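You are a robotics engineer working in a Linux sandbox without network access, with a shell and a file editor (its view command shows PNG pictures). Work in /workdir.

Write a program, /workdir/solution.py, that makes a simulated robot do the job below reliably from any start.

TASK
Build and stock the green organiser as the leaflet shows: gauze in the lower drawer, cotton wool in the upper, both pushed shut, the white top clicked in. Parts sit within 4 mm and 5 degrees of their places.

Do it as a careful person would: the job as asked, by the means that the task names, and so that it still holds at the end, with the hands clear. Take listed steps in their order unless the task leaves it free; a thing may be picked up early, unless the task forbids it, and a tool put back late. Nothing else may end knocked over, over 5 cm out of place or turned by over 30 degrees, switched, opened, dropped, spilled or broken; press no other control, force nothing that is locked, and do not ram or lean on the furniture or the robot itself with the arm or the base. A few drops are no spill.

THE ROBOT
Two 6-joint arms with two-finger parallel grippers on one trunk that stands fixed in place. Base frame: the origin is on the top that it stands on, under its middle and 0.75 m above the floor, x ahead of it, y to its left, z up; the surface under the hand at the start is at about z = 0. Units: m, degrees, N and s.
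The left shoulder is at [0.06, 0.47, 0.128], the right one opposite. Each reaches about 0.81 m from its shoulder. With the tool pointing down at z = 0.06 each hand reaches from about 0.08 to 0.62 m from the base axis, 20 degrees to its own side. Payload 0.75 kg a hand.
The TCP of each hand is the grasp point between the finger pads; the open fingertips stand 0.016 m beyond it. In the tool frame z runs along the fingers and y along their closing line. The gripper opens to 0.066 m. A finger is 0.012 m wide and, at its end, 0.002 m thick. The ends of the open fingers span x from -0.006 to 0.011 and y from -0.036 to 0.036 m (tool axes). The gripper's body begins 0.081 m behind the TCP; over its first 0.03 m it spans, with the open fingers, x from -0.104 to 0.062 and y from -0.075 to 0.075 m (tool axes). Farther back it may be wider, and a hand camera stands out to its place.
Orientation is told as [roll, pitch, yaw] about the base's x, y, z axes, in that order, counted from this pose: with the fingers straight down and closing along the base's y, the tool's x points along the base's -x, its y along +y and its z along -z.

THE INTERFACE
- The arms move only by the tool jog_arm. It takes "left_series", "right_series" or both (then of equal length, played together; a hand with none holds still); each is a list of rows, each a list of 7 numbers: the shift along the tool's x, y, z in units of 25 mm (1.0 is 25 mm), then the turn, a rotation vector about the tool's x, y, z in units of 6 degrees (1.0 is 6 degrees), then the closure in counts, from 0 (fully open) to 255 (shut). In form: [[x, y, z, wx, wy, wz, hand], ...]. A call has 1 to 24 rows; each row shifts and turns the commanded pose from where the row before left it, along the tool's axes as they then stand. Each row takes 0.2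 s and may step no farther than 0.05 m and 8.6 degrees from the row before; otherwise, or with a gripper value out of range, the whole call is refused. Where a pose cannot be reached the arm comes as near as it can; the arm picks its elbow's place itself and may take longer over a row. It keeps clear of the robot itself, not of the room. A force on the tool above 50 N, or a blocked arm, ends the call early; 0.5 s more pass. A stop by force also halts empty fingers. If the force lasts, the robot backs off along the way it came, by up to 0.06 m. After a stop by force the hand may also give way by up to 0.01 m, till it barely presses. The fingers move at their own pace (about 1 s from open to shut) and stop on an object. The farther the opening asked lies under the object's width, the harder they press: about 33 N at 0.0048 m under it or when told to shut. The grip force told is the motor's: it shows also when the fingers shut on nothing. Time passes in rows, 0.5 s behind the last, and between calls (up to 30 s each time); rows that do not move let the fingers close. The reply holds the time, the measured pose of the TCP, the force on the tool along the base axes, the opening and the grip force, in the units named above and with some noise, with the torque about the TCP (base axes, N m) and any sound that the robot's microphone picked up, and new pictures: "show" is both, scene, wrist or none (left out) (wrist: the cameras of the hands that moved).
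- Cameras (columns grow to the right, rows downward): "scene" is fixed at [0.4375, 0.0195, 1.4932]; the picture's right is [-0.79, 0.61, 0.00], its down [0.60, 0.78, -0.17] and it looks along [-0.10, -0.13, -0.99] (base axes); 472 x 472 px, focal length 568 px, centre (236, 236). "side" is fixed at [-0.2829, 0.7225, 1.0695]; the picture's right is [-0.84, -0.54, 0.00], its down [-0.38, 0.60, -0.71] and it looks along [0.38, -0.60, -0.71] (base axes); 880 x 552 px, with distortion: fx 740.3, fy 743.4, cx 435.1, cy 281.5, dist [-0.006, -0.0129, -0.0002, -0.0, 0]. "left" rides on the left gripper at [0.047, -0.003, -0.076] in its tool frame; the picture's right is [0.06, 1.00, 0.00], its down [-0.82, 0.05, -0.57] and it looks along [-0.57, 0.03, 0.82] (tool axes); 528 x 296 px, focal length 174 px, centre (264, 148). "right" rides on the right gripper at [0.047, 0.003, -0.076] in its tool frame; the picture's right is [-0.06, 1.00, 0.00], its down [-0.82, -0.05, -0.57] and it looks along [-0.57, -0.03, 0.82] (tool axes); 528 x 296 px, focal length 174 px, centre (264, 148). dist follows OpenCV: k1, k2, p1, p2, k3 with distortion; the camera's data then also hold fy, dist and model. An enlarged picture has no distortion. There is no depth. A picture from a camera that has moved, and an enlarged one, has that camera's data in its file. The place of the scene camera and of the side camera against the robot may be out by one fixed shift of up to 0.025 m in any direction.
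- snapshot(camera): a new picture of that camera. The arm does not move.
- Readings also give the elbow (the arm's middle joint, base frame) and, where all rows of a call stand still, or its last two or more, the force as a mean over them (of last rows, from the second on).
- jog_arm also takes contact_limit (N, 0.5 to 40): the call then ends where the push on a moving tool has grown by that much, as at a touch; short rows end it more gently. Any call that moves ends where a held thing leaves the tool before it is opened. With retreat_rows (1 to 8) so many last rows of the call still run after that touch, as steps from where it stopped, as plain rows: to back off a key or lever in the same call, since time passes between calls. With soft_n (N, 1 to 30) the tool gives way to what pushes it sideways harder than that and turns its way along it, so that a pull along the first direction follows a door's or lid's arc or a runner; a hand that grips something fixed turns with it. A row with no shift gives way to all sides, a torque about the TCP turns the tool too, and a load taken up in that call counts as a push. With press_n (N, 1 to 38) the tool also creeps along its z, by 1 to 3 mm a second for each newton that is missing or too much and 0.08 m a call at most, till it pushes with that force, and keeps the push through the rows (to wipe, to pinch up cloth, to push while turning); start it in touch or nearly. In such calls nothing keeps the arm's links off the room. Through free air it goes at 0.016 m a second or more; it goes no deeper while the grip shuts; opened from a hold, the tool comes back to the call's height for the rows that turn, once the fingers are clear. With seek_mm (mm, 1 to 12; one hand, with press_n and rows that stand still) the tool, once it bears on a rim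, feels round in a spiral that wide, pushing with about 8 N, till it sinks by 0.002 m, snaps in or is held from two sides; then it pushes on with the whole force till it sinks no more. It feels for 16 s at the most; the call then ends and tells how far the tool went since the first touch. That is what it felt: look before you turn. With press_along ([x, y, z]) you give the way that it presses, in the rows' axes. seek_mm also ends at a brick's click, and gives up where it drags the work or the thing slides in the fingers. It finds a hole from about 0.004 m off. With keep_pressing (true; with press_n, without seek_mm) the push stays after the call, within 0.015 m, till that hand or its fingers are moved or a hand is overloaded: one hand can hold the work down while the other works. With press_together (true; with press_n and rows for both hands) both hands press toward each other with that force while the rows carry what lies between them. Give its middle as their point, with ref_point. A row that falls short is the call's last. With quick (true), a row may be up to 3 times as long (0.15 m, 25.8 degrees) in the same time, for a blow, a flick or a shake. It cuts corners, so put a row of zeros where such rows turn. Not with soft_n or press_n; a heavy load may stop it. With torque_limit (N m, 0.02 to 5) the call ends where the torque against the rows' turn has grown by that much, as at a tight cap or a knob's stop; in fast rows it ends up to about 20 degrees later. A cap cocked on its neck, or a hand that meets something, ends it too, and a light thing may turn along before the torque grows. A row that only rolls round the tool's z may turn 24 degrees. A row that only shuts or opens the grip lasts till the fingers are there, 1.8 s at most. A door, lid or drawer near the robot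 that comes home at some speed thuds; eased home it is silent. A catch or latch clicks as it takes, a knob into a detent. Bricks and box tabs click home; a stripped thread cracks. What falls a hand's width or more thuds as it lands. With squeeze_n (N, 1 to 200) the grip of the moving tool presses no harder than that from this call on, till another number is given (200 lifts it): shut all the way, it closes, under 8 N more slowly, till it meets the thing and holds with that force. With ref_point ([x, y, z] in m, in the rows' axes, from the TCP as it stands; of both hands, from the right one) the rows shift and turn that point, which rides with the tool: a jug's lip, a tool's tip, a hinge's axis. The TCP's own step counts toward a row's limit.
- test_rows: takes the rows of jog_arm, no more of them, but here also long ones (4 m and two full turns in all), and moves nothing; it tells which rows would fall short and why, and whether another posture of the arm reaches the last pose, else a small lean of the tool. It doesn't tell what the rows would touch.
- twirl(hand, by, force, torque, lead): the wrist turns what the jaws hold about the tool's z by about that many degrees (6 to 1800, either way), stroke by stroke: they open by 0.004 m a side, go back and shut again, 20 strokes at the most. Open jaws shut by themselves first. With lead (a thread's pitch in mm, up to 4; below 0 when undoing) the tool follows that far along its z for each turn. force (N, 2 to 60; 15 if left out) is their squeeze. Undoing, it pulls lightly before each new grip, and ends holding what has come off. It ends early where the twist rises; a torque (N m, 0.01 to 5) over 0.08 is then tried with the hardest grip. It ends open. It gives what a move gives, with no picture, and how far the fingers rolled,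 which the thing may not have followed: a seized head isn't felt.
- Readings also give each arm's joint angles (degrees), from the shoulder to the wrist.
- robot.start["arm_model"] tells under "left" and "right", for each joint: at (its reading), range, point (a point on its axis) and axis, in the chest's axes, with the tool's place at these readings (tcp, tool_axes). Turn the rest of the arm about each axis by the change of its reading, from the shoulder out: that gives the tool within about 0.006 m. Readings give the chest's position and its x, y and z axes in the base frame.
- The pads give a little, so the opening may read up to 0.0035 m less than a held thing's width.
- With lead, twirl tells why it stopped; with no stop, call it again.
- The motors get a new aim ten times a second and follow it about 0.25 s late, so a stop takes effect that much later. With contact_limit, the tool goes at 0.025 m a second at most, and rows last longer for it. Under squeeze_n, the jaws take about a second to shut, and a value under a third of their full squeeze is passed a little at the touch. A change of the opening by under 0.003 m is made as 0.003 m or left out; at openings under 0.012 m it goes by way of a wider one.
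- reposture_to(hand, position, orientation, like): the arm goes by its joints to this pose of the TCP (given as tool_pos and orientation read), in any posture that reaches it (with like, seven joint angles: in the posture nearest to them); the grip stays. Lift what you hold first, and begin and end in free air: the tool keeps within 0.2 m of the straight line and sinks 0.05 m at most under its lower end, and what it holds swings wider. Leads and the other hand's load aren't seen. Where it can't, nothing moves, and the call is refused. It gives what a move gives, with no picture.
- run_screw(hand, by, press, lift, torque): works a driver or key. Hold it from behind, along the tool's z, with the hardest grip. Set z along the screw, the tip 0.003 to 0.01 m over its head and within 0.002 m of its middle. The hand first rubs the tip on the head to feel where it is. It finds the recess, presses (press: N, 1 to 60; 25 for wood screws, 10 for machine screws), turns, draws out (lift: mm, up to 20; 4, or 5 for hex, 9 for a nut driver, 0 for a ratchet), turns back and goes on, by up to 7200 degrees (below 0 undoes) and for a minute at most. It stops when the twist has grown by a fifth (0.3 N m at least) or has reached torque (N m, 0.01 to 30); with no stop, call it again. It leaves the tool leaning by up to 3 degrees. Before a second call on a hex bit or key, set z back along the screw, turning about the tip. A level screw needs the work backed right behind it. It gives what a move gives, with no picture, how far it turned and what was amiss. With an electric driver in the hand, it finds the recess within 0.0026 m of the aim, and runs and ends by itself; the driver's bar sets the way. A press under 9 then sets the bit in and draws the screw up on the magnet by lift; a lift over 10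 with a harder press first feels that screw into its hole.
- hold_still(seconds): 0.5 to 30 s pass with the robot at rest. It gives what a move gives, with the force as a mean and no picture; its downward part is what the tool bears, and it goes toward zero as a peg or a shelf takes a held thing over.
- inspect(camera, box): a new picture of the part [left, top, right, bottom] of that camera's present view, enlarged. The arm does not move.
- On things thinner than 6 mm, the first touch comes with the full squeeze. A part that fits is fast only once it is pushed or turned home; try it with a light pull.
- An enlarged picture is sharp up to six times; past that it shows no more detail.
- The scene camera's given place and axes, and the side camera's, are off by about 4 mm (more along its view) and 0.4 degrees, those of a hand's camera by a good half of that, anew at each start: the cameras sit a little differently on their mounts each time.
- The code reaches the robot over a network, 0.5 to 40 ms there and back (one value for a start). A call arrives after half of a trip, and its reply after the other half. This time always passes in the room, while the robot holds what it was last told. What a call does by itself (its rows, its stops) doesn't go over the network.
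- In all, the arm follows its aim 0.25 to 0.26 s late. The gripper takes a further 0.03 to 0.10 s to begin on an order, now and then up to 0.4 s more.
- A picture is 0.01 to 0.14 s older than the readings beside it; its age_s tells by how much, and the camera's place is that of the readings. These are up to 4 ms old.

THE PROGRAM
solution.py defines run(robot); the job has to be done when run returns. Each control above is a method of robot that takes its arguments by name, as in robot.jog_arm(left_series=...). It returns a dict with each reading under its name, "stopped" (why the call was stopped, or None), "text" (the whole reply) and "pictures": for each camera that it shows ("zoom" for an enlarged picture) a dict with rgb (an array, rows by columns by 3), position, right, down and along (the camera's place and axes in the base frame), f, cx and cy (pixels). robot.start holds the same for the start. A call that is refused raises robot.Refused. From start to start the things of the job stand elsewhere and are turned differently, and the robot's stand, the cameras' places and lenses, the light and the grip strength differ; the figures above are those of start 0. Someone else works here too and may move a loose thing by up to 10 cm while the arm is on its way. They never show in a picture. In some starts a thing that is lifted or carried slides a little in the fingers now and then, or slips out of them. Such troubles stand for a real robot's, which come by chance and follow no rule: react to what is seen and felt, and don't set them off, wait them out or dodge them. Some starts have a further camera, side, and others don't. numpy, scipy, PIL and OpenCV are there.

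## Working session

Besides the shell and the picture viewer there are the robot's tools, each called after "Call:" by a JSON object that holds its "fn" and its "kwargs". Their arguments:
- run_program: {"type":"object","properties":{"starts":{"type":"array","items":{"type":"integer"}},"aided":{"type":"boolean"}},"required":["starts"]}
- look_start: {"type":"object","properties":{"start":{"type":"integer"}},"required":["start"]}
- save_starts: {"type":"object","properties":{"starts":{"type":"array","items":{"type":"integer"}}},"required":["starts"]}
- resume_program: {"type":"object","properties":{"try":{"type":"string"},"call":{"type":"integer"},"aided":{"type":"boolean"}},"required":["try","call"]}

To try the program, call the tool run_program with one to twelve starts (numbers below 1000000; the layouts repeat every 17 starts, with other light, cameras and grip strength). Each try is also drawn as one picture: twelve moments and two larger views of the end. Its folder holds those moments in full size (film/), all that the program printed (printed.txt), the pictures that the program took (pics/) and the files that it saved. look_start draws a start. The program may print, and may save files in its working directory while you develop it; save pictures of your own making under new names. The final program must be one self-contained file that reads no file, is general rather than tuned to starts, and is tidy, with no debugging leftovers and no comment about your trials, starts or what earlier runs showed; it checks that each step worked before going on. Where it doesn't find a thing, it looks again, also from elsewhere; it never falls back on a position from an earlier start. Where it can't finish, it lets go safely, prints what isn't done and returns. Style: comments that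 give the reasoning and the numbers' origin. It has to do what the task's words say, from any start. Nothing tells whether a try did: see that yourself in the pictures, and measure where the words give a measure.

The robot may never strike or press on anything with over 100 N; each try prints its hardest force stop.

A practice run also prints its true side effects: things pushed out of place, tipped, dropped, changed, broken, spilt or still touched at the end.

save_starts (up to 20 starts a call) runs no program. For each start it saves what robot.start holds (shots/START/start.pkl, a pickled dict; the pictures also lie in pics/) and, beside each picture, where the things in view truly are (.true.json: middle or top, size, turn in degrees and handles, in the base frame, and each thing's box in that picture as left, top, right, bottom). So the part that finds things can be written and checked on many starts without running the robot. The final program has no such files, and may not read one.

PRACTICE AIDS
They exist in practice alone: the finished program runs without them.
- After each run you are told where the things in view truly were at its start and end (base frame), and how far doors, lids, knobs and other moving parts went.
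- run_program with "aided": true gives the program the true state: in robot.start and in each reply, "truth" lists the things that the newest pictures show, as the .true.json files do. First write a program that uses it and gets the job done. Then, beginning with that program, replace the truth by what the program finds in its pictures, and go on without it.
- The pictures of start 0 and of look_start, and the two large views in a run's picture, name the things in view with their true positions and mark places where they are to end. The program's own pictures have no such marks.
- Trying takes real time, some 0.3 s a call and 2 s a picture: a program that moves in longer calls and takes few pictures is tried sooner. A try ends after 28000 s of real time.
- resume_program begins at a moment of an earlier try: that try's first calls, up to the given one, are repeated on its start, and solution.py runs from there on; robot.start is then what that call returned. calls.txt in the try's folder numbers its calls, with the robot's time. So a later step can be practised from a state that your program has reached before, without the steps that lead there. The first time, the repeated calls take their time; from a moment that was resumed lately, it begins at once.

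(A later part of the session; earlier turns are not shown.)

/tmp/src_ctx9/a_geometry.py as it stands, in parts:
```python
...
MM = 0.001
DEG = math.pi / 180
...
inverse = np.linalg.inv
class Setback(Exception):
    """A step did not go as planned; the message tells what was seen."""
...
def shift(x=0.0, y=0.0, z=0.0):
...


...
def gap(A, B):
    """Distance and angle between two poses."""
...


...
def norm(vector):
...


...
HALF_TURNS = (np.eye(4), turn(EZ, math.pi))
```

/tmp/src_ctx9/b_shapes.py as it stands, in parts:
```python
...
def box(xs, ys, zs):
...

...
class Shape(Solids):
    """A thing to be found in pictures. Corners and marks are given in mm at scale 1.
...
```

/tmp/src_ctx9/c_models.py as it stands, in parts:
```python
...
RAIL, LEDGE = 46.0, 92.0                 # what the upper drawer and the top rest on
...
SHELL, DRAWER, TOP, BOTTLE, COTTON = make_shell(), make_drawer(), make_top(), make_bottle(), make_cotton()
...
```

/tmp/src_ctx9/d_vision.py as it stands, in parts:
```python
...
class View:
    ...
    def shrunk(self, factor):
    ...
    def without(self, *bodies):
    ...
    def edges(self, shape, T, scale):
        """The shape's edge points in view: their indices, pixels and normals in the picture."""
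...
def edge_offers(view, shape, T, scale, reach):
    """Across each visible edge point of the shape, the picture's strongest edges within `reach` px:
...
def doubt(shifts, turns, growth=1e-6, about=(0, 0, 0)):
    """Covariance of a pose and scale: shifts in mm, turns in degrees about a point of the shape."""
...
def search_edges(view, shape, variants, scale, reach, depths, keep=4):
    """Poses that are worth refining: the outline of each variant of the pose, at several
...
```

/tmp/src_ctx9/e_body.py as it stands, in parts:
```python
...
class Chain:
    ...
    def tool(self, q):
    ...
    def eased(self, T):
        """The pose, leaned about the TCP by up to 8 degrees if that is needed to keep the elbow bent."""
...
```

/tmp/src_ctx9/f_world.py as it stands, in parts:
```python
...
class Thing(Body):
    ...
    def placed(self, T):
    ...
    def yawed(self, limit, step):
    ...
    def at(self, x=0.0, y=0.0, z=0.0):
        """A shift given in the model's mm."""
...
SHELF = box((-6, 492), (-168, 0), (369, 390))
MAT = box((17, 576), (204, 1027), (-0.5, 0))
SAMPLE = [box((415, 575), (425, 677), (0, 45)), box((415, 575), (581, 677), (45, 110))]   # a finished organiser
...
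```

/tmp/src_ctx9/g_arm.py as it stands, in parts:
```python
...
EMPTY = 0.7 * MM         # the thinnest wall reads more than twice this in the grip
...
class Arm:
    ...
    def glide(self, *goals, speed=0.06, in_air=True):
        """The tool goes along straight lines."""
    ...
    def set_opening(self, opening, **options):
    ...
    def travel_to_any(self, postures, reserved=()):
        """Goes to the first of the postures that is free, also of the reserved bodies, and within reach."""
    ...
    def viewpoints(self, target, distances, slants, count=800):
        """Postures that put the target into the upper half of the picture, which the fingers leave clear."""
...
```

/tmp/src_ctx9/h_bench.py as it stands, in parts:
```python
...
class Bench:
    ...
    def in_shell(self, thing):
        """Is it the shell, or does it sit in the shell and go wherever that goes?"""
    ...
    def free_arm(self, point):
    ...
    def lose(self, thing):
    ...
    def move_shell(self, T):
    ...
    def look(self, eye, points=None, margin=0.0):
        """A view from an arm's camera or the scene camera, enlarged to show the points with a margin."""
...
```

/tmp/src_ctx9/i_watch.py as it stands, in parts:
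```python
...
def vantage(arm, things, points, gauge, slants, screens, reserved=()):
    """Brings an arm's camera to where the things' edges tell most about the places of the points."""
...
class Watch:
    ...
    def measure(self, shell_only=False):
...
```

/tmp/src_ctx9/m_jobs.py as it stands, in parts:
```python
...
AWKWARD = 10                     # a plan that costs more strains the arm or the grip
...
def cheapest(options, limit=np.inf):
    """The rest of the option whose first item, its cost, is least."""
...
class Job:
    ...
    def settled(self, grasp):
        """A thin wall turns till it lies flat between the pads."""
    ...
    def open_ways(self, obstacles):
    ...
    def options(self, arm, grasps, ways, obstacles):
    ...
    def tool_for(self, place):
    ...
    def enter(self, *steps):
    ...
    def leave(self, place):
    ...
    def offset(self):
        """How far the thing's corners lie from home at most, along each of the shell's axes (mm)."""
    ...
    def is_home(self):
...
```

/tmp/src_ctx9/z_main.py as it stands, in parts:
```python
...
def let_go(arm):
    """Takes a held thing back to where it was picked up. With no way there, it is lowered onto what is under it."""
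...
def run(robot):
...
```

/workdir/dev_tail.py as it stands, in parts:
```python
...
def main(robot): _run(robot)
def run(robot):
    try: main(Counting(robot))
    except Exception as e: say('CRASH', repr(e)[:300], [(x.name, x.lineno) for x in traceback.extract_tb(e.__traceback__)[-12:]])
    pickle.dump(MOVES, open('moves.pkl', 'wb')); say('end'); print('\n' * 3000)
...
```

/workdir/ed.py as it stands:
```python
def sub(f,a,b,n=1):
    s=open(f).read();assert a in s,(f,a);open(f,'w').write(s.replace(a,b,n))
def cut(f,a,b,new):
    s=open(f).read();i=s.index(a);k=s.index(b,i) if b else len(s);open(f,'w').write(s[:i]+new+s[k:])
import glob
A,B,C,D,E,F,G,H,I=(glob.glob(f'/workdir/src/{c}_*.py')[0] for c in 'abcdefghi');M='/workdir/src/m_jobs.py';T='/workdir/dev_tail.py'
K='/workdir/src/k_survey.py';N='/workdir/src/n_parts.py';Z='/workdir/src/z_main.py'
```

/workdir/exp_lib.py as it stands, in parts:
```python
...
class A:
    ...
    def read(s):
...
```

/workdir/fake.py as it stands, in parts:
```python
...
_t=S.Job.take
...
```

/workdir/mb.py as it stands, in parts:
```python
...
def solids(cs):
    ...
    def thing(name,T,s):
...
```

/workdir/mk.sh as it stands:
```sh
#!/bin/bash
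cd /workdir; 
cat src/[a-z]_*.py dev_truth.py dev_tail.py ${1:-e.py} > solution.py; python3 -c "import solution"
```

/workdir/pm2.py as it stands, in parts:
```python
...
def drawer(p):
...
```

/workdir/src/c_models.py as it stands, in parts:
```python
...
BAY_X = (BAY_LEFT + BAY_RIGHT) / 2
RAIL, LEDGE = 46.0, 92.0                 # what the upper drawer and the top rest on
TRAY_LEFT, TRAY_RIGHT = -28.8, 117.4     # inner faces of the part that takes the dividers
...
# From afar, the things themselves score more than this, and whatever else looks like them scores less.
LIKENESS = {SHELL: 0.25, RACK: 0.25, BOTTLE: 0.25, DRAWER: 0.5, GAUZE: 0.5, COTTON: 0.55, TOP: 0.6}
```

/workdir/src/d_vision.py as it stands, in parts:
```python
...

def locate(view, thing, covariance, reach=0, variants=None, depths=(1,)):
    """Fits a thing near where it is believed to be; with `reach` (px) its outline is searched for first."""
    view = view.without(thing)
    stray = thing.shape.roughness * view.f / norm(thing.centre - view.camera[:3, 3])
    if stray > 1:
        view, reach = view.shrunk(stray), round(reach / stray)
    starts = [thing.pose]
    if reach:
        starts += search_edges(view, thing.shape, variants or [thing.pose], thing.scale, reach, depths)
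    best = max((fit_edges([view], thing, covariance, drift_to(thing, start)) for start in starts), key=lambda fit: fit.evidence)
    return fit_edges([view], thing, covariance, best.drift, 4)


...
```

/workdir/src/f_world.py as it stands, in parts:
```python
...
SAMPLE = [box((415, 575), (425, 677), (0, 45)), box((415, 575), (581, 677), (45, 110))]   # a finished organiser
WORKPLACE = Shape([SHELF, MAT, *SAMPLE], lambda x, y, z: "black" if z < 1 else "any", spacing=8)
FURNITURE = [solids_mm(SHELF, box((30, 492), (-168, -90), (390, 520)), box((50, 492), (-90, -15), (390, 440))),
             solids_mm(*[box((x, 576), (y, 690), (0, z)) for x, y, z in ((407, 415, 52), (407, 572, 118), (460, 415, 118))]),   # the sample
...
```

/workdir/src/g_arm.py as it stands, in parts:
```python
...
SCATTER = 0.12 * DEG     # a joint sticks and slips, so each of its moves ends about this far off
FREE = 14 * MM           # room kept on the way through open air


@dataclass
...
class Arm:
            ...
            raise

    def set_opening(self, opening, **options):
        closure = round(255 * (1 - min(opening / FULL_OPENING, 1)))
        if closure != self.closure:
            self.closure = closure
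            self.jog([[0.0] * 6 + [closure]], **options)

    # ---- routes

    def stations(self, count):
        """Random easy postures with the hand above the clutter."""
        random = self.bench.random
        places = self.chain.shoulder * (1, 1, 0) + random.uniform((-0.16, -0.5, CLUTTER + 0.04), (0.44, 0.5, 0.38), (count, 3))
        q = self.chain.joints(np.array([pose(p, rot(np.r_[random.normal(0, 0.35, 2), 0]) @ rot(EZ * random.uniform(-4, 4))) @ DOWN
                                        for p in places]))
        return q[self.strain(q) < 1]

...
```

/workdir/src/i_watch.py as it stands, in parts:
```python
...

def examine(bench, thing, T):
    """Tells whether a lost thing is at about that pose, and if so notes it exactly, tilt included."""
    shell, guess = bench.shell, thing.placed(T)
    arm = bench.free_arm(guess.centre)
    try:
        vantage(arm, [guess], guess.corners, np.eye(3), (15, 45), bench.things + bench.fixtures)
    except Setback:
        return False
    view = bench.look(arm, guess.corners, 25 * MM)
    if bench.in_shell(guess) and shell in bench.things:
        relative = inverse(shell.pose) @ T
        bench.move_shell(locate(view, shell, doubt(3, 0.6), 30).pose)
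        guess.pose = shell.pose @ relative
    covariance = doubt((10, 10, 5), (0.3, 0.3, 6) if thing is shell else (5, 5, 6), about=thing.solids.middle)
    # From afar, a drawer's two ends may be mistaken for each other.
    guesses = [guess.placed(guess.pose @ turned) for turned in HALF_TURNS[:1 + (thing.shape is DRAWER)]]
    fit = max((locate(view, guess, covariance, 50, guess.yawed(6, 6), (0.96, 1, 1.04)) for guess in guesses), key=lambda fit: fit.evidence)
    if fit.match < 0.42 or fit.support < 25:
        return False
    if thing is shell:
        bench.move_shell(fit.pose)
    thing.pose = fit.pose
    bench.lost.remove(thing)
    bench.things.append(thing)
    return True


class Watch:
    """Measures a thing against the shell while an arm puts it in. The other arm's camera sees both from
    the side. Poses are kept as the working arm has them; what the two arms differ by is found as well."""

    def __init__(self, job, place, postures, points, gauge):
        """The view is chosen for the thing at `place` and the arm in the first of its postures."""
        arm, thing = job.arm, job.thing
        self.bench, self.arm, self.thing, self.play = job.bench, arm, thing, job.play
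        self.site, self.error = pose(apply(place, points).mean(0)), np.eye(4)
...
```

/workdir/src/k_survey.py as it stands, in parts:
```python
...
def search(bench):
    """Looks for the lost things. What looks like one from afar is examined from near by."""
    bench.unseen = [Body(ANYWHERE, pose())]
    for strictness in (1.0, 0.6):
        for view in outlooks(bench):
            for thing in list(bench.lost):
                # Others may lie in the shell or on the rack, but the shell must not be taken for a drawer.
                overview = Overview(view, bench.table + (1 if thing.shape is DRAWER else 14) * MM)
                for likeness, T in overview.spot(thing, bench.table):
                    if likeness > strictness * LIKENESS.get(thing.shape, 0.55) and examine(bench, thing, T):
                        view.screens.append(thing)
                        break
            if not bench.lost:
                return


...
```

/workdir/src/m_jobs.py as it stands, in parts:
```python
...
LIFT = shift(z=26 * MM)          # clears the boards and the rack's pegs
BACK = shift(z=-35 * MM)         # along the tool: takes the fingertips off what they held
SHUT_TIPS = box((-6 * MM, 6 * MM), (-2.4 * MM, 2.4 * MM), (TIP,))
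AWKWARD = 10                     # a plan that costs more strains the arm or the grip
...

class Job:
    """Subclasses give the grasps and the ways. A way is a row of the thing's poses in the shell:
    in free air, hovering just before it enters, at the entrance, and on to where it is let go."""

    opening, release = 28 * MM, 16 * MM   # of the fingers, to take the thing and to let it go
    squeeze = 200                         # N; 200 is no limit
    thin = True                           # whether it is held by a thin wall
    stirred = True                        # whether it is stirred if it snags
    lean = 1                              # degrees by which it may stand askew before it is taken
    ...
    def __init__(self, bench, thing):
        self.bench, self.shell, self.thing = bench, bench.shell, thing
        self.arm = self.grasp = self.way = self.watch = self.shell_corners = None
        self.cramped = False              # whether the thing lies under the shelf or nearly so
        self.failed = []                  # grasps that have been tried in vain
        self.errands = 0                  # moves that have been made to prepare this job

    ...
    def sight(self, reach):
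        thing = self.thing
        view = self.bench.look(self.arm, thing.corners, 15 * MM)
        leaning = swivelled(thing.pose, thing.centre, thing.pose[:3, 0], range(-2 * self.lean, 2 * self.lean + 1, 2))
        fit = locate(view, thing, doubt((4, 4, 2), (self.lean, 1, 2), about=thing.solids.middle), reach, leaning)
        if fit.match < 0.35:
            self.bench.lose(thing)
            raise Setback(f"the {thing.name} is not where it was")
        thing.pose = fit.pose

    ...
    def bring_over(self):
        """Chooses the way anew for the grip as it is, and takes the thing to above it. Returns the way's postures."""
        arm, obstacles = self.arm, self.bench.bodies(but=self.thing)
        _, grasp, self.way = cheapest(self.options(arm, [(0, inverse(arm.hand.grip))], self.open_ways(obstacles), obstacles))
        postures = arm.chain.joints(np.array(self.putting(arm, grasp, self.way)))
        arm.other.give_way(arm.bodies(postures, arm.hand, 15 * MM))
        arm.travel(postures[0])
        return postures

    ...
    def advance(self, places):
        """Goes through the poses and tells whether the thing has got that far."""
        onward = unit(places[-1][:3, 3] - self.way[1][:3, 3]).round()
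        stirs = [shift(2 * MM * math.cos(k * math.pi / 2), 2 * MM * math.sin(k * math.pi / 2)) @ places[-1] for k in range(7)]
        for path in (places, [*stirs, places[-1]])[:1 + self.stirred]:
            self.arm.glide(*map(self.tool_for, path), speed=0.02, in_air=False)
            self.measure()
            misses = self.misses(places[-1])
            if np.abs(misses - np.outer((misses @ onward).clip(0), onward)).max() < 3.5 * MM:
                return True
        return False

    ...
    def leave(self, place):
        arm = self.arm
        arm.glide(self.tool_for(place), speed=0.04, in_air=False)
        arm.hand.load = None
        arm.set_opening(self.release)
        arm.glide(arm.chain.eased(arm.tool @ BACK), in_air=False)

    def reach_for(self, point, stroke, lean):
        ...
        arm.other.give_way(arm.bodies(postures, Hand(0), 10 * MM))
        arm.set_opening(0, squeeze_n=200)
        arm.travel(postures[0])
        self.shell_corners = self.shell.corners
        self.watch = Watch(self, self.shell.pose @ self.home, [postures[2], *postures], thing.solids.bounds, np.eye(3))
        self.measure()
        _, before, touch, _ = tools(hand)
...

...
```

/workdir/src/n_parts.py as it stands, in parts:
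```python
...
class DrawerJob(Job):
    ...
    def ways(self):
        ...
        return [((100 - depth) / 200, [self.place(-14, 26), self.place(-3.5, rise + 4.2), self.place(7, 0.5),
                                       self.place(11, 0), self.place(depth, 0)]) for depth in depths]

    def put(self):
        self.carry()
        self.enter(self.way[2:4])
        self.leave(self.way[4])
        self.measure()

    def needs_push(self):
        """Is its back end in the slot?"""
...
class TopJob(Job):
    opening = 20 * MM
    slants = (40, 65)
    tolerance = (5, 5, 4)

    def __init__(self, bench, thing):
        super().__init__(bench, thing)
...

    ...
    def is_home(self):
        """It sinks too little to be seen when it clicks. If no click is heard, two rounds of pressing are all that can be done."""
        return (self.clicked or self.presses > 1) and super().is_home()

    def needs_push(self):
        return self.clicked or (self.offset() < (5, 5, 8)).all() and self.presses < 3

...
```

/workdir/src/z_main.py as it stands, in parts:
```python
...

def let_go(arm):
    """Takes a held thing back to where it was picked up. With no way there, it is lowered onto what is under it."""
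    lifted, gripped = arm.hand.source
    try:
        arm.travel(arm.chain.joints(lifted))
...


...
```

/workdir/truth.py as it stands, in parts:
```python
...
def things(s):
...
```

```bash
cd /workdir && cat src/e_body.py; cat an43.py; cat src/a_geometry.py | head -30; cat fk.py
```

```text
# --------------------------------------------------------------------------------------
# The robot's body. Joints: waist, shoulder, elbow, forearm roll, wrist pitch, wrist spin.
# --------------------------------------------------------------------------------------

def hinge(axis, angles, offset=(0, 0, 0)):
    """Poses shifted by `offset` and then turned about y or z by each of the angles."""
    i, j = {"y": (2, 0), "z": (0, 1)}[axis]
    T = np.tile(pose(offset), (*np.shape(angles), 1, 1))
    T[..., i, i] = T[..., j, j] = np.cos(angles)
    T[..., j, i] = np.sin(angles)
    T[..., i, j] = -T[..., j, i]
    return T


class Chain:
    """An arm's kinematics, with the lengths taken from the robot's own description.
    Its methods work on single poses and on arrays of them."""

    def __init__(self, model, chest):
        points = np.array(model["point"])
        self.shoulder = points[1] + chest
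        upper = points[3] - points[1]
        ahead = np.cross(model["axis"][1], EZ)
        self.upper = norm(upper)
        self.crank = math.atan2(upper @ ahead, upper[2]) - model["at"][1] * DEG   # the upper arm is L-shaped
        self.fore = norm(points[5] - points[3])
        self.hand = norm(model["tcp"] - points[5])

    def frames(self, q):
        """Poses of the upper arm, the forearm and the tool; z runs along each."""
        q = np.moveaxis(np.asarray(q, float), -1, 0)
        upper = hinge("z", q[0], self.shoulder) @ hinge("y", q[1])
        fore = upper @ hinge("y", q[2], self.upper * np.array([math.sin(self.crank), 0, math.cos(self.crank)]))
        tool = fore @ hinge("z", q[3], self.fore * EZ) @ hinge("y", q[4]) @ hinge("z", q[5], self.hand * EZ)
        return upper, fore, tool

    def tool(self, q):
        return self.frames(q)[2]

    def joints(self, T):
        """The elbow-up solution for a tool pose. Out of reach, the elbow comes out straight."""
        x, y, z = np.moveaxis(T[..., :3, 3] - self.hand * T[..., :3, 2] - self.shoulder, -1, 0)
        out = np.hypot(x, y)
        cosine = (out ** 2 + z ** 2 - self.upper ** 2 - self.fore ** 2) / (2 * self.upper * self.fore)
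        bend = np.arccos(np.clip(cosine, -1, 1))
        lean = np.arctan2(out, z) - np.arctan2(self.fore * np.sin(bend), self.upper + self.fore * np.cos(bend))
        waist = np.arctan2(y, x)
        rest = np.swapaxes(hinge("z", waist) @ hinge("y", lean + bend), -1, -2) @ T
        return np.stack([waist, lean - self.crank, bend + self.crank, np.arctan2(rest[..., 1, 2], rest[..., 0, 2]),
                         np.arccos(np.clip(rest[..., 2, 2], -1, 1)), np.arctan2(rest[..., 2, 1], -rest[..., 2, 0])], -1)

    def eased(self, T):
        """The pose, leaned about the TCP by up to 8 degrees if that is needed to keep the elbow bent."""
        wrist = T[:3, 3] - self.hand * T[:3, 2] - self.shoulder
        excess = norm(wrist) - 0.975 * (self.upper + self.fore)
        if excess < 0:
            return T
        axis = np.cross(T[:3, 2], unit(wrist))
        return pose(T[:3, 3], rot(unit(axis) * min(excess / self.hand / norm(axis), 8 * DEG)) @ T[:3, :3])


# The links as solids (mm, in the frames that Chain.frames gives), measured from enlarged pictures.
# The bulge at the elbow was measured by touch; it takes more room than pictures show.
UPPER_ARM = solids_mm(box((-20, 20), (-52, 52), (-20, 60)), box((-10, 10), (-20, 20), (60, 300)), box((28, 72), (-48, 48), (280, 320)),
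                      np.vstack([ring(r, side * y, 12) for r, y in ((39, 43), (29, 65), (9, 76)) for side in (-1, 1)])[:, [0, 2, 1]] + (28, 0, 300))
FOREARM = solids_mm(box((-18, 18), (-55, 55), (-15, 50)), box((-12, 12), (-22, 22), (50, 200)),
                    np.vstack([ring(47, 200, 8), ring(47, 255, 8)]), np.vstack([ring(35, 255, 8), ring(35, 320, 8)]))
OUTRIGGER = solids_mm(box((-118, -62), (-27, 27), (-145, -95)), box((-62, -42), (-27, 27), (-140, -118)))
PALM = solids_mm(box((-38, 20), (-76, 76), (-108, -78)), box((20, 62), (-14, 14), (-104, -72)),
                 box((-42, 20), (-25, 25), (-135, -108)), box((-30, 30), (-25, 25), (-215, -135)))
PEDESTAL = solids_mm(np.vstack([ring(105, -140, 8), ring(105, -50, 8)]), np.vstack([ring(65, -50, 8), ring(65, 25, 8)]))
MAST = solids_mm(np.vstack([ring(58, -10, 12), ring(58, 60, 12), ring(45, 125, 12) - (8, 0, 0)]),
                 np.vstack([ring(35, 125, 8) - (14, 0, 0), ring(35, 580, 8) - (170, 0, 0)]))
TIP = 16 * MM            # the fingertips stand this far beyond the TCP


@lru_cache(maxsize=None)
def fingers(opening_mm):
    blade = np.vstack([box((-6, 6), (0, 2.4), (TIP / MM,)), box((-22, 22), (0, 24), (-40,))])
    root = np.array([(x, y, z) for x, z in ((22, -40), (33, -56), (33, -62), (25, -85), (-38, -85), (-22, -40)) for y in (0, 24)])
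    return solids_mm(*[(part + (0, opening_mm / 2, 0)) * (1, side, 1) for part in (blade, root) for side in (-1, 1)])


# Postures that are used, in degrees: a little inside the joints' ranges, and away from where a small step of
# the tool takes a large one of the joints. That is the straight elbow, the straight wrist and the wrist
# above the shoulder, which is told by a seventh number: the shoulder's angle plus half the elbow's.
LOWEST, HIGHEST = np.array([[-170, -95, 32, -168, 14, -168, 14], [170, 67, 165, 168, 123, 168, 180]]) * DEG
EASE = np.array([20, 12, 35, 40, 30, 25, 10]) * DEG


def strain(q):
    """0 for easy postures, rising toward the ends of the ranges, infinite beyond them."""
    q = np.concatenate([q, q[..., 1:2] + q[..., 2:3] / 2], -1)
    room = np.minimum(q - LOWEST, HIGHEST - q) / EASE
    return np.where(room.min(-1) < 0, np.inf, (np.clip(1 - room, 0, 1) ** 2).sum(-1))


def sweep(a, b):
    """About how far the parts of the arm travel between two postures (m)."""
    return np.linalg.norm((np.asarray(a) - b) * (0.55, 0.55, 0.4, 0.22, 0.22, 0.12), axis=-1)
from mb import *
KNOB=S.Shape([S.box((-9.5, 9.5), (-S.DRAWER_Y - 12, -S.DRAWER_Y), (14.7, 26.5))],"knob")
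keep=KNOB.points[:,1]<(-S.DRAWER_Y-2)*1e-3
KNOB.weight=KNOB.weight*keep+1e-6
for run in sys.argv[1:]:
    L=open(f'/workdir/runs/{run}/printed.txt').read().split('\n');row=[]
    for i,l in enumerate(L):
        if 'examine drawer True' in l:
            ms=[re.search(r'\] fit (\d+) .* ev (-?\d+)',x).groups() for x in L[i-2:i]]
            k=int(max(ms,key=lambda m:int(m[1]))[0]);V,name,T,s=load(run,k);P=pickle.load(open(f'/workdir/runs/{run}/f{k:03d}.pkl','rb'))[-1]
            out=[];ev=[]
            for H in S.HALF_TURNS:
                t=S.Thing('d',S.DRAWER,P@H,s);f=S.locate(V[0],t,S.doubt(1,.5));ev.append(f.evidence)
                body=S.Body(S.Solids([c*s for j,c in enumerate(S.DRAWER.corner_sets) if j!=3]) if hasattr(S.DRAWER,'corner_sets') else None,P@H)
                kn=S.locate(V[0].but(screens=V[0].screens+[body]),S.Thing('k',KNOB,P@H,s),S.doubt(.7,.1))
                out.append(f'{kn.match:.2f}/{kn.support/max(kn.match,1e-3):2.0f}')
            row.append(f'{ev[0]-ev[1]:4.0f} '+' '.join(out))
    print(run[4:],' | '.join(row),flush=True)
import copy
import itertools
import math
from contextlib import contextmanager, suppress
from dataclasses import dataclass
from functools import cached_property, lru_cache

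import cv2
import numpy as np
from scipy import ndimage
from scipy.linalg import block_diag
from scipy.optimize import least_squares
from scipy.spatial import ConvexHull
from scipy.spatial.transform import Rotation

MM = 0.001
DEG = math.pi / 180
EX, EY, EZ = np.eye(3)
inverse = np.linalg.inv


class Setback(Exception):
    """A step did not go as planned; the message tells what was seen."""


# --------------------------------------------------------------------------------------
# Poses (4 x 4 matrices)
# --------------------------------------------------------------------------------------

def rot(vector):
"""fk.py layout,job ... : one line per job"""
import sys;sys.path.insert(0,'/workdir')
from fake import *
log=[]
S.say=lambda *a: log.append(' '.join(map(str,a[1:]))[:75]) if a[0] in('plan','reach_for') else None
S.print=lambda *a: log.append(' '.join(map(str,a)))
for a in sys.argv[1:]:
    n,_,j=a.partition(',');n=int(n);os.environ.pop('J',0)
    if j: os.environ['J']=j
    S.START=n;t=time.time();f=Fake(n);log.clear()
    try: main(f);r='ok'
    except Exception as e: r=("FAIL",repr(e)[:100],[(x.name,x.lineno) for x in S.traceback.extract_tb(e.__traceback__)[-4:]])
    print(a,r,'robot',round(f.r['time']),'cpu',round(time.time()-t),[l for l in log if os.environ.get('ALL') or ':' in l or 'SetAside' in l],flush=True)
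```

```bash
cd /workdir && cat > /tmp/e1.py <<'EOF'
from ed import *
# 1 workplace
sub(F,'''WORKPLACE = Shape([SHELF, MAT, *SAMPLE], lambda x, y, z: "black" if z < 1 else "any", spacing=8)
''','''VERGE = box((-8, 17), (204, 1027), (-2, -1))   # bare table along the mat; only its colour counts
WORKPLACE = Shape([SHELF, MAT, *SAMPLE, VERGE], lambda x, y, z: "any" if z > 1 else "black" if x > 17 else "white", spacing=8)
WORKPLACE.weight[WORKPLACE.points[:, 2] < -0.1 * MM] = 0
''')
sub(C,'BOTTLE: 0.25','BOTTLE: 0.22')
sub(K,'(1.0, 0.6):','(1.0, 0.6, 0.4):')
# 3 directional match
sub(D,'''def locate(view, thing, covariance, reach=0, variants=None, depths=(1,)):
    """Fits a thing near where it is believed to be; with `reach` (px) its outline is searched for first."""
    view = view.without(thing)
    stray = thing.shape.roughness * view.f / norm(thing.centre - view.camera[:3, 3])
    if stray > 1:
        view, reach = view.shrunk(stray), round(reach / stray)
    starts = [thing.pose]
    if reach:
        starts += search_edges(view, thing.shape, variants or [thing.pose], thing.scale, reach, depths)
''','''def coarsened(view, thing):
    """The view at a size at which a rough thing strays from its shape by no more than a pixel."""
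    stray = thing.shape.roughness * view.f / norm(thing.centre - view.camera[:3, 3])
    return (view.shrunk(stray) if stray > 1 else view).without(thing)


def weakest_match(view, thing):
    """The share of a thing's edges that is found, in the direction where it is least. If a long thing
    has been shifted lengthwise, its sides still match, but its ends do not."""
    view = coarsened(view, thing)
    place, merit, weight, _ = edge_offers(view, thing.shape, thing.pose, thing.scale, 3)
    normals = view.edges(thing.shape, thing.pose, thing.scale)[2]
    met = (merit * np.exp(-0.5 * (place / 1.5) ** 2)).max(1)
    return eigh((normals.T * weight * met) @ normals + np.eye(2), (normals.T * weight) @ normals + 2 * np.eye(2))[0][0]


def locate(view, thing, covariance, reach=0, variants=None, depths=(1,)):
    """Fits a thing near where it is believed to be; with `reach` (px) its outline is searched for first."""
    view, angle = coarsened(view, thing), reach / view.f
    starts = [thing.pose]
    if reach:
        starts += search_edges(view, thing.shape, variants or [thing.pose], thing.scale, round(angle * view.f), depths)
''')
sub(A,'import block_diag','import block_diag, eigh')
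# 8
sub(C,'RAIL, LEDGE = 46.0','RAIL, LEDGE = 46.5')
EOF
PYTHONPATH=. python3 /tmp/e1.py; cat mb.py; cat mbs.py; cat an50.py
```

```text
"""measure benchmark: mb.py tag run... ; replays Watch.measure on saved pictures"""
import sys,re,os,pickle,time,types,numpy as np,cv2
sys.path.insert(0,'/workdir');import solution as S
S.locate=S._locate;S.triangulate=S._triangulate;S.say=lambda *a:None
SH=dict(S.SHAPES,**{'cotton wool':S.COTTON,'lower drawer':S.DRAWER,'upper drawer':S.DRAWER})
CACHE={}
def solids(cs):
    k=(len(cs),np.asarray(cs[0]).tobytes())
    if k not in CACHE: CACHE[k]=S.Solids(cs)
    return CACHE[k]
def load(run,k):
    V,name,T,s,cov,a,kw,res=pickle.load(open(f'/workdir/runs/{run}/f{k:03d}.pkl','rb'));out=[]
    for d in V:
        v=S.View.__new__(S.View);v.__dict__.update(d);v.rgb=cv2.imdecode(v.rgb,1).astype('f4');v.smooth=cv2.GaussianBlur(v.rgb,(0,0),.6)
        v.screens=[S.Body(solids(c),P,b) for n,c,P,b in v.screens];out.append(v)
    return out,name,T,s
def vec(s): return np.array(s.replace(',',' ').split(),float)
def events(run):
    fits=[]
    for l in open(f'/workdir/runs/{run}/printed.txt'):
        if m:=re.search(r'\] fit (\d+) ([^:*]+)',l): fits.append((int(m[1]),m[2]));continue
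        if m:=re.search(r'__init__ \[(.*?)\]',l): eye=vec(m[1])/1e3
        if '] measure' in l and (m:=re.search(r'ERR \[(.*?)\]',l)) and fits[-1][1] not in('shell','gauze','cotton wool'):
            yield re.search(r' c(\d+)',l)[1],fits,eye,vec(re.search(r'measure \[(.*?)\]',l)[1]),vec(m[1])
        fits=[]
def replay(run,fits,eye,old,err):
    views={};bodies={};cam=None
    for k,n in fits:
        V,name,T,s=load(run,k);bodies.setdefault(n,(name,T,s))
        for v in V:
            side=S.norm(S.apply(S.inverse(bodies['shell'][1]),v.camera[:3,3])-eye)<.035
            if side: cam=v.camera if cam is None else cam;v.camera=cam
            views.setdefault((n,side),v)
    if len(views)<4: return None
    def thing(name,T,s):
        t=S.Thing.__new__(S.Thing);t.__dict__.update(name=name,shape=SH[name],berth=0,pose=T,scale=s,solids=solids([c*s for c in SH[name].corner_sets]),haunts=[]);return t
    shell,t=[thing(*b) for b in bodies.values()]
    fing=views[n,True].screens[-1];op=2*abs(fing.solids.corner_sets[0][:,1]).min()
    held=(.0005<op<.005) or (t.shape is S.BOTTLE and .01<op<.03)
    b=S.Bench.__new__(S.Bench);other=types.SimpleNamespace(hand=S.Hand());arm=types.SimpleNamespace(other=other,tool=fing.pose,hand=S.Hand(op,t if held else None,S.inverse(fing.pose)@t.pose))
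    b.arms,b.shell,b.things,b.lost=[arm,other],shell,[shell,t],[]
    b.look=lambda e,pts,m: views['shell' if np.allclose(pts,shell.corners) else n,e is other].but()
    w=S.Watch.__new__(S.Watch);w.__dict__.update(bench=b,arm=arm,thing=t,play=S.HANDLING.get(t.shape,S.DividerJob).play,site=S.pose(t.centre+(S.EY@shell.pose[:3,:3].T*.06 if t.shape is S.DRAWER else 0)),error=np.eye(4))
    truth=S.apply(S.small(old/S.U6*np.repeat([t.scale,1],3)),t.solids.middle)-err/1e3
    if t.shape is S.BOTTLE and not held: t.pose=shell.pose@S.shift(*S.apply(S.inverse(shell.pose),t.centre)[:2],.0022*t.scale)
    try: w.measure()
    except S.Setback: return n,held,np.full(3,99.)
    return n,held,(S.apply(S.inverse(shell.pose),t.centre)-truth)*1e3
if __name__=='__main__':
    for run in sys.argv[1:]:
        R=[];t0=time.time()
        for c,fits,eye,old,err in events(run):
            if os.environ.get('ONLY','') not in fits[-1][1] or (run=='023_start104' and int(c)>690) or abs(err).max()>20: continue
            r=replay(run,fits,eye,old,err)
            if r: R.append((run,c,*r,err))
        pickle.dump(R,open(f'/tmp/mb_{os.environ["TAG"]}_{run}.pkl','wb'))
import sys,glob,pickle,numpy as np,os
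np.set_printoptions(precision=1,suppress=True)
for tag in sys.argv[1:]:
    R=sum((pickle.load(open(f,'rb')) for f in sorted(glob.glob(f'/tmp/mb_{tag.rstrip("!")}_*'))),[]);R=[r for r in R if not(r[0]=='023_start104' and int(r[1])>690) and abs(r[5]).max()<=20];k=5 if tag.endswith('!') else 4;o=[];bad=[]
    for w in('long','short','drawer','bottle','top'):
        Q=[r for r in R if w in r[2]]
        if not Q: continue
        E=np.array([r[k] for r in Q]);m=np.median(E,0);d=np.linalg.norm(E-m,axis=1)
        o.append(f'{w} n{len(E)} {m} med {np.median(d):.2f} >2.5:{(d>2.5).sum()} >4:{(d>4).sum()}');bad+=[f'{r[0][-3:]}c{r[1]}{w[0]}{"h"*int(r[3])}:{x:.0f}' for r,x in zip(Q,d) if x>3.5]
    print(tag,' | '.join(o))
    if os.environ.get('BAD'): print('   ',*bad)
exec(open('an49.py').read().split('for run in')[0])
for run in sys.argv[1:]:
    L=open(f'/workdir/runs/{run}/printed.txt').read().split('\n')
    for i,l in enumerate(L):
        if '] examine' in l and '] fit' in L[i-1]:
            ms=[re.search(r'\] fit (\d+) .*match ([\d.]+).* ev (-?\w+)',x).groups() for x in L[i-1-('drawer' in l):i] if '] fit' in x]
            m=max(ms,key=lambda m:float(m[2]));k=int(m[0]);V,name,T,s=load(run,k);P=pickle.load(open(f'/workdir/runs/{run}/f{k:03d}.pkl','rb'))[-1]
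            t=S.Thing(name,SH.get(name,S.RACK),P,s)
            try: h=hold(V[0],t)
            except: continue
            R[name.split()[-1]].append((round(float(h),2),float(m[1]),run[-3:],k,' True' in l))
for k,v in R.items():
    print(k,len(v),[x[:4] for x in sorted(v) if x[4]][:5],'\n    false',[x[:4] for x in sorted(v) if not x[4]][-3:])
```

```bash
cd /workdir && cat > /tmp/e2.py <<'EOF'
from ed import *
cut(I,'def examine(bench, thing, T):','class Watch:','''def tell_ends(arm, view, drawer):
    """A drawer's ends differ only by the knob, which may hide behind the far one. In doubt, that end is looked at."""
    for tries_left in (2, 1, 0):
        other, best = sorted((locate(view, drawer.placed(drawer.pose @ T), doubt(1, 0.5)) for T in HALF_TURNS), key=lambda fit: fit.evidence)
        drawer.pose = best.pose
        if best.evidence > other.evidence + 10 or not tries_left:
            return
        before_knob = (drawer.pose @ drawer.at(0, -250, 150))[:3, 3]
        postures = arm.viewpoints(drawer.centre, (0.2, 0.34), (10, 60), 1500)
        with suppress(Setback):
            arm.travel_to_any(sorted(postures, key=lambda q: norm((arm.chain.tool(q) @ arm.mount)[:3, 3] - before_knob)))
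        view = arm.bench.look(arm, drawer.corners, 25 * MM)
        drawer.pose = locate(view, drawer, doubt(3, 1), 30).pose


def examine(bench, thing, T):
    """Tells whether a lost thing is at about that pose, and if so notes it exactly, tilt included."""
    shell, guess = bench.shell, thing.placed(T)
    arm, inside = bench.free_arm(guess.centre), bench.in_shell(guess) and shell in bench.things
    try:
        vantage(arm, [guess], guess.corners, np.eye(3), (15, 45), bench.things + bench.fixtures)
    except Setback:
        return False
    view = bench.look(arm, guess.corners, 25 * MM)
    if inside:
        relative = inverse(shell.pose) @ T
        bench.move_shell(locate(view, shell, doubt(3, 0.6), 30).pose)
        guess.pose = shell.pose @ relative
    covariance = doubt((10, 10, 5), (0.3, 0.3, 6) if thing is shell else (5, 5, 6), about=thing.solids.middle)
    either_way = thing.shape is DRAWER and not inside
    guesses = [guess.placed(guess.pose @ turned) for turned in HALF_TURNS[:1 + either_way]]
    fit = max((locate(view, guess, covariance, 50, guess.yawed(6, 6), (0.96, 1, 1.04)) for guess in guesses), key=lambda fit: fit.evidence)
    guess.pose = fit.pose
    if fit.match < 0.4 or fit.support < 25 or not inside and weakest_match(view, guess) < 0.47:
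        return False
    if either_way:
        tell_ends(arm, view, guess)
    if thing is shell:
        bench.move_shell(guess.pose)
    thing.pose = guess.pose
    bench.lost.remove(thing)
    bench.things.append(thing)
    return True


''')
sub(M,'''        if fit.match < 0.35:
            self.bench.lose(thing)
            raise Setback(f"the {thing.name} is not where it was")
''','''        # Shade may also hide its ends, so they raise a doubt only once.
        if fit.match < 0.35 or reach and not self.doubted and weakest_match(view, thing.placed(fit.pose)) < 0.52:
            self.doubted = True
            self.bench.lose(thing)
            raise Setback(f"the {thing.name} is not where it was")
''')
sub(M,'''        self.failed = []                  # grasps''','''        self.doubted = False              # whether it has been missed from its place before
        self.failed = []                  # grasps''')
# 4
sub(M,'''            if np.abs(misses - np.outer((misses @ onward).clip(0), onward)).max() < 3.5 * MM:''',
'''            if (np.abs(misses - np.outer((misses @ onward).clip(0), onward)) < np.maximum(self.tolerance, 3.5) * MM).all():''')
# 6
sub(M,'''        arm.set_opening(0, squeeze_n=200)
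''','''        arm.set_opening(0, squeeze_n=200)
        if arm.hand.opening > EMPTY:
            arm.back_out(self.release)
            raise Setback("something was still between the fingers")
''')
sub(M,'''        arm = self.arm
        arm.glide(self.tool_for(place), speed=0.04, in_air=False)
        arm.hand.load = None
        arm.set_opening(self.release)
        arm.glide(arm.chain.eased(arm.tool @ BACK), in_air=False)
''','''        self.arm.glide(self.tool_for(place), speed=0.04, in_air=False)
        self.arm.back_out(self.release)
''')
sub(M,'''BACK = shift(z=-35 * MM)         # along the tool: takes the fingertips off what they held
''','')
sub(G,'''FREE = 14 * MM           # room kept on the way through open air
''','''FREE = 14 * MM           # room kept on the way through open air
BACK = shift(z=-35 * MM)   # along the tool: takes the fingertips off what they held
''')
sub(G,'''    # ---- routes
''','''    def back_out(self, opening):
        self.hand.load = None
        self.set_opening(opening)
        self.glide(self.chain.eased(self.tool @ BACK), in_air=False)

    # ---- routes
''')
# 7
s=open(Z).read();i=s.index('def let_go');k=s.index('def run(');lg=s[i:k];open(Z,'w').write(s[:i]+s[k:])
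lg=lg.replace('''    arm.hand.load = None
    arm.set_opening(arm.hand.opening + 14 * MM)
    arm.glide(arm.chain.eased(arm.tool @ BACK))
''','''    arm.back_out(arm.hand.opening + 14 * MM)
    thing.haunts = [thing.pose]
    arm.bench.lose(thing)
''').replace('    lifted, gripped = arm.hand.source\n','    thing, (lifted, gripped) = arm.hand.load, arm.hand.source\n')
sub(M,'class Job:',lg+'class Job:')
sub(M,'''        _, grasp, self.way = cheapest(self.options(arm, [(0, inverse(arm.hand.grip))], self.open_ways(obstacles), obstacles))
''','''        actual, planned = inverse(arm.hand.grip), self.settled(self.grasp)
        # The plan has some room to spare, so it still holds for a grip that is close to the planned one.
        close = all(np.less(gap(actual, planned), (5 * MM, 5 * DEG)))
        try:
            _, grasp, self.way = cheapest(self.options(arm, [(0, actual), (AWKWARD, planned)][:1 + close], self.open_ways(obstacles), obstacles))
        except Setback:
            self.failed.append(self.grasp)
            let_go(arm)
            raise
''')
# 5
sub(N,'''                                       self.place(11, 0), self.place(depth, 0)]) for depth in depths]
''','''                                       *(self.place(y, 0) for y in np.linspace(11, depth, 6))]) for depth in depths]
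''')
sub(N,'''        self.enter(self.way[2:4])
        self.leave(self.way[4])
        self.measure()

    def needs_push''','''        self.enter(self.way[2:4], self.way[5:6])
        self.leave(self.way[-1])
        self.measure()

    def needs_push''')
# 9
sub(N,'''    slants = (40, 65)
    tolerance = (5, 5, 4)
''','''    slants = (40, 65)
    play = (((1, 1, 2), (1.5, 1.5, 0.7)), (6, 6))
    tolerance = (5, 5, 4)
''')
sub(N,'''return (self.clicked or self.presses > 1) and super().is_home()''','''return self.clicked or self.presses > 1 and super().is_home()''')
sub(N,'''return self.clicked or (self.offset() < (5, 5, 8)).all() and self.presses < 3''','''return (self.offset() < (5, 5, 8)).all() and self.presses < 3''')
EOF
PYTHONPATH=. python3 /tmp/e2.py; ./mk.sh; cat par.sh; nproc; cat e.py; cat fake.py | tail -20
```

```text
#!/bin/bash
# par.sh script args... : runs halves in parallel
s=$1; shift; a=("$@"); h=$(( (${#a[@]}+1)/2 ))
export OMP_NUM_THREADS=1 OPENBLAS_NUM_THREADS=1
timeout -s INT ${T:-550} python3 $s "${a[@]:0:$h}" > /tmp/o1 2>&1 &
timeout -s INT ${T:-550} python3 $s "${a[@]:$h}" > /tmp/o2 2>&1; wait; cat /tmp/o1 /tmp/o2 | cut -c1-${W:-220}
2
S.FRICTION[:]=0;S.FAKE=True
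S.locate=lambda view,thing,*a,**k: S.Fit(thing.pose,thing.scale,.8,300,S.doubt(.3,.1),200)
S.triangulate=lambda views,thing,cov,*a: (S.Fit(thing.pose,thing.scale,.8,300,cov/9,200,np.zeros(14)),slice(14))
def _rc(b): b.things+=b.lost;b.lost=[]
S.roll_call=_rc
def main(f):
    b=S.Bench(S.Counting(f))
    for j in S.truth_jobs(b):
        if os.environ.get('J',j.thing.name)!=j.thing.name: j.thing.pose=b.shell.pose@j.home;continue
        j.do()
_t=S.Job.take
def take(j):
    j.bench.robot.robot.width=.002 if j.thin else .02;_t(j)
S.Job.take=take
if __name__=='__main__':
    for n in map(int,sys.argv[1:]):
        S.START=n;S.T0=time.time();S.COUNT[0]=0;print('=== layout',n);f=Fake(n)
        try: main(f)
        except Exception as e: print("FAIL",repr(e)[:200],[(x.name,x.lineno) for x in S.traceback.extract_tb(e.__traceback__)[1:]])
        print('robot time',round(f.r['time']),'cpu',round(time.time()-S.T0))
```

```bash
cd /workdir && head -30 fake.py; ./par.sh fk.py 0 1 2 3 4 5 6 7 9 10 11 12 13 14 15 16
```

```text
"""kinematic stand-in for the robot: python3 fake.py layouts..."""
import sys,os,time,numpy as np
sys.path.insert(0,'/workdir');import truth
os.makedirs('/tmp/fake',exist_ok=True);os.chdir('/tmp/fake')
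import solution as S
class Fake:
    class Refused(Exception): pass
    def __init__(s,n):
        s.start=truth.start(n);s.r=dict(s.start);s.T={};s.M={};s.r['time']=0;s.r['text']='heard';s.r['stopped']=None;s.r['heard']='snap'
        for a in('left','right'):
            r,p,y=np.radians(s.r[a+'_orientation']);s.T[a]=S.pose(s.r[a+'_tool_pos'],S.rot(S.EZ*y)@S.rot(S.EY*p)@S.rot(S.EX*r))@S.DOWN
            s.M[a]=S.inverse(s.T[a])@S.given_camera(s.start['pictures'][a])
    def hold_still(s,seconds): return dict(s.r)
    def jog_arm(s,**k):
        for a in s.T:
            rows=k.get(a+'_series',[]);assert len(rows)<=24
            for row in rows:
                v=np.array(row[:6])*S.ROW_UNITS;assert S.norm(v[:3])<.05 and S.norm(v[3:])<8.6*S.DEG,row
                s.T[a]=s.T[a]@S.small(v);s.r[a+'_gripper_width']=.066*(1-row[6]/255);s.r['time']+=.2
                if row[6]==255: s.r[a+'_gripper_width']=s.width
            s.r[a+'_tool_pos']=s.T[a][:3,3].copy();s.r[a+'_orientation']=S.Rotation.from_matrix((s.T[a]@S.DOWN)[:3,:3]).as_euler('xyz',degrees=True)
        s.r['time']+=.5;return dict(s.r)
    def inspect(s,camera,box):
        p=dict(s.start['pictures'][camera]);h,w=p['rgb'].shape[:2];assert 0<=box[0]<box[2]<=w and 0<=box[1]<box[3]<=h,box
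        z=w/(box[2]-box[0]);p.update(f=p['f']*z,cx=(p['cx']-box[0])*z,cy=(p['cy']-box[1])*z)
        if camera in s.T: C=s.T[camera]@s.M[camera];p.update(position=C[:3,3],right=C[:3,0],down=C[:3,1],along=C[:3,2])
        return dict(pictures=dict(zoom=p),stopped=None,text='')
S.FRICTION[:]=0;S.FAKE=True
S.locate=lambda view,thing,*a,**k: S.Fit(thing.pose,thing.scale,.8,300,S.doubt(.3,.1),200)
S.triangulate=lambda views,thing,cov,*a: (S.Fit(thing.pose,thing.scale,.8,300,cov/9,200,np.zeros(14)),slice(14))
0 ('FAIL', "Setback('the drawer could not be put in its place')", [('<module>', 11), ('main', 37), ('g', 2553), ('do', 2083)]) robot 379 cpu 65 ['tall long divider: the tall long divider is not where it was', 'low long d
1 ('FAIL', "Setback('the drawer could not be put in its place')", [('<module>', 11), ('main', 37), ('g', 2553), ('do', 2083)]) robot 385 cpu 63 ['tall long divider: the tall long divider is not where it was', 'low long d
2 ('FAIL', "Setback('the drawer could not be put in its place')", [('<module>', 11), ('main', 37), ('g', 2553), ('do', 2083)]) robot 335 cpu 41 ['tall long divider: the tall long divider is not where it was', 'low long d
3 ('FAIL', "Setback('the drawer could not be put in its place')", [('<module>', 11), ('main', 37), ('g', 2553), ('do', 2083)]) robot 380 cpu 58 ['tall long divider: the tall long divider is not where it was', 'low long d
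4 ('FAIL', "Setback('the drawer could not be put in its place')", [('<module>', 11), ('main', 37), ('g', 2553), ('do', 2083)]) robot 347 cpu 53 ['tall long divider: the tall long divider is not where it was', 'low long d
5 ('FAIL', "Setback('the drawer could not be put in its place')", [('<module>', 11), ('main', 37), ('g', 2553), ('do', 2083)]) robot 383 cpu 71 ['tall long divider: the tall long divider is not where it was', 'shell: the
6 ('FAIL', "Setback('the drawer2 could not be put in its place')", [('<module>', 11), ('main', 37), ('g', 2553), ('do', 2083)]) robot 393 cpu 65 ['tall long divider: the tall long divider is not where it was', 'low long 
7 ('FAIL', "Setback('the drawer could not be put in its place')", [('<module>', 11), ('main', 37), ('g', 2553), ('do', 2083)]) robot 373 cpu 85 ['tall long divider: the tall long divider is not where it was', 'low long d
9 ('FAIL', "Setback('the drawer could not be put in its place')", [('<module>', 11), ('main', 37), ('g', 2553), ('do', 2083)]) robot 353 cpu 77 ['tall long divider: the tall long divider is not where it was', 'low long d
10 ('FAIL', "Setback('the drawer could not be put in its place')", [('<module>', 11), ('main', 37), ('g', 2553), ('do', 2083)]) robot 297 cpu 40 ['tall long divider: the tall long divider is not where it was', 'low long 
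11 ('FAIL', "Setback('the drawer could not be put in its place')", [('<module>', 11), ('main', 37), ('g', 2553), ('do', 2083)]) robot 350 cpu 58 ['tall long divider: the tall long divider is not where it was', 'low long 
12 ('FAIL', "Setback('the drawer could not be put in its place')", [('<module>', 11), ('main', 37), ('g', 2553), ('do', 2083)]) robot 397 cpu 82 ['tall long divider: the tall long divider is not where it was', 'low long 
13 ('FAIL', "Setback('the drawer could not be put in its place')", [('<module>', 11), ('main', 37), ('g', 2553), ('do', 2083)]) robot 425 cpu 93 ['tall long divider: the tall long divider is not where it was', 'shell: th
14 ('FAIL', "Setback('the drawer could not be put in its place')", [('<module>', 11), ('main', 37), ('g', 2553), ('do', 2083)]) robot 334 cpu 42 ['tall long divider: the tall long divider is not where it was', 'low long 
15 ('FAIL', "Setback('the drawer2 could not be put in its place')", [('<module>', 11), ('main', 37), ('g', 2553), ('do', 2083)]) robot 339 cpu 49 ['tall long divider: the tall long divider is not where it was', 'low long
16 ('FAIL', "Setback('the drawer could not be put in its place')", [('<module>', 11), ('main', 37), ('g', 2553), ('do', 2083)]) robot 298 cpu 72 ['tall long divider: the tall long divider is not where it was', 'low long 
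```

```bash
cd /workdir && python3 - <<'EOF'
s=open('fake.py').read()
s=s.replace("j.bench.robot.robot.width=.002 if j.thin else .02;_t(j)","j.bench.robot.robot.width=.002 if j.thin else .02;_t(j)\nS.weakest_match=lambda *a:1.\n_bo=S.Arm.back_out\ndef bo(a,o): a.bench.robot.robot.width=0.;_bo(a,o)\nS.Arm.back_out=bo")
open('fake.py','w').write(s)
EOF
T=575 W=250 ./par.sh fk.py 0 1 2 3 4 5 6 7 9 10 
```

```text
0 ok robot 619 cpu 84 ['SetAside bottle right cost [0.0] at [  0.     0.   111.12] z [ 0.  0. -1.] ', 'SetAside bottle right cost [0.0] at [  0.     0.   111.12] z [ 0.  0. -1.] ']
1 ok robot 611 cpu 68 []
2 ok robot 608 cpu 120 ['SetAside bottle right cost [11.65] at [-5.29  2.96  5.6 ] z [ 0.59 -0.33  0', 'SetAside bottle right cost [11.65] at [-5.29  2.96  5.6 ] z [ 0.59 -0.33  0', 'SetAside bottle right cost [3.1] at [-6.69 -1.25 41.62] z [ 0.74  0
3 ok robot 514 cpu 71 []
4 ok robot 569 cpu 66 []
5 ok robot 515 cpu 62 []
6 ok robot 607 cpu 80 ['SetAside drawer left cost [0.74] at [ 45.39 -19.43  35.71] z [ 0.    0.34 -', 'SetAside drawer left cost [0.5] at [-45.39  -9.54  36.3 ] z [-0.   -0.5  -0', 'SetAside gauze right cost [2.08] at [-0.   -5.47 24.16] z [ 0.    0.
7 ok robot 606 cpu 113 ['SetAside gauze right cost [0.73] at [ 0.    0.   24.61] z [ 0.  0. -1.] x [', 'SetAside gauze right cost [0.73] at [ 0.    0.   24.61] z [ 0.  0. -1.] x [', 'SetAside top right cost [5.84] at [-43.62 -57.9   23.72] z [ 0.06  
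9 ok robot 541 cpu 91 []
10 ok robot 539 cpu 54 []
```

```bash
cd /workdir && T=575 W=250 ./par.sh fk.py 11 12 13 14 15 16 
```

```text
11 ok robot 533 cpu 75 []
12 ok robot 578 cpu 75 ['SetAside bottle right cost [0.0] at [  0.    0.  110.7] z [ 0.  0. -1.] x [', 'SetAside bottle right cost [0.0] at [  0.    0.  110.7] z [ 0.  0. -1.] x [']
13 ok robot 514 cpu 60 []
14 ok robot 498 cpu 47 []
15 ok robot 561 cpu 65 ['SetAside gauze left cost [8.8] at [ -3.28 -30.85  24.64] z [ 0.2  -0.17 -0.', 'SetAside gauze left cost [8.8] at [ -3.28 -30.85  24.64] z [ 0.2  -0.17 -0.']
16 ok robot 578 cpu 102 []
```

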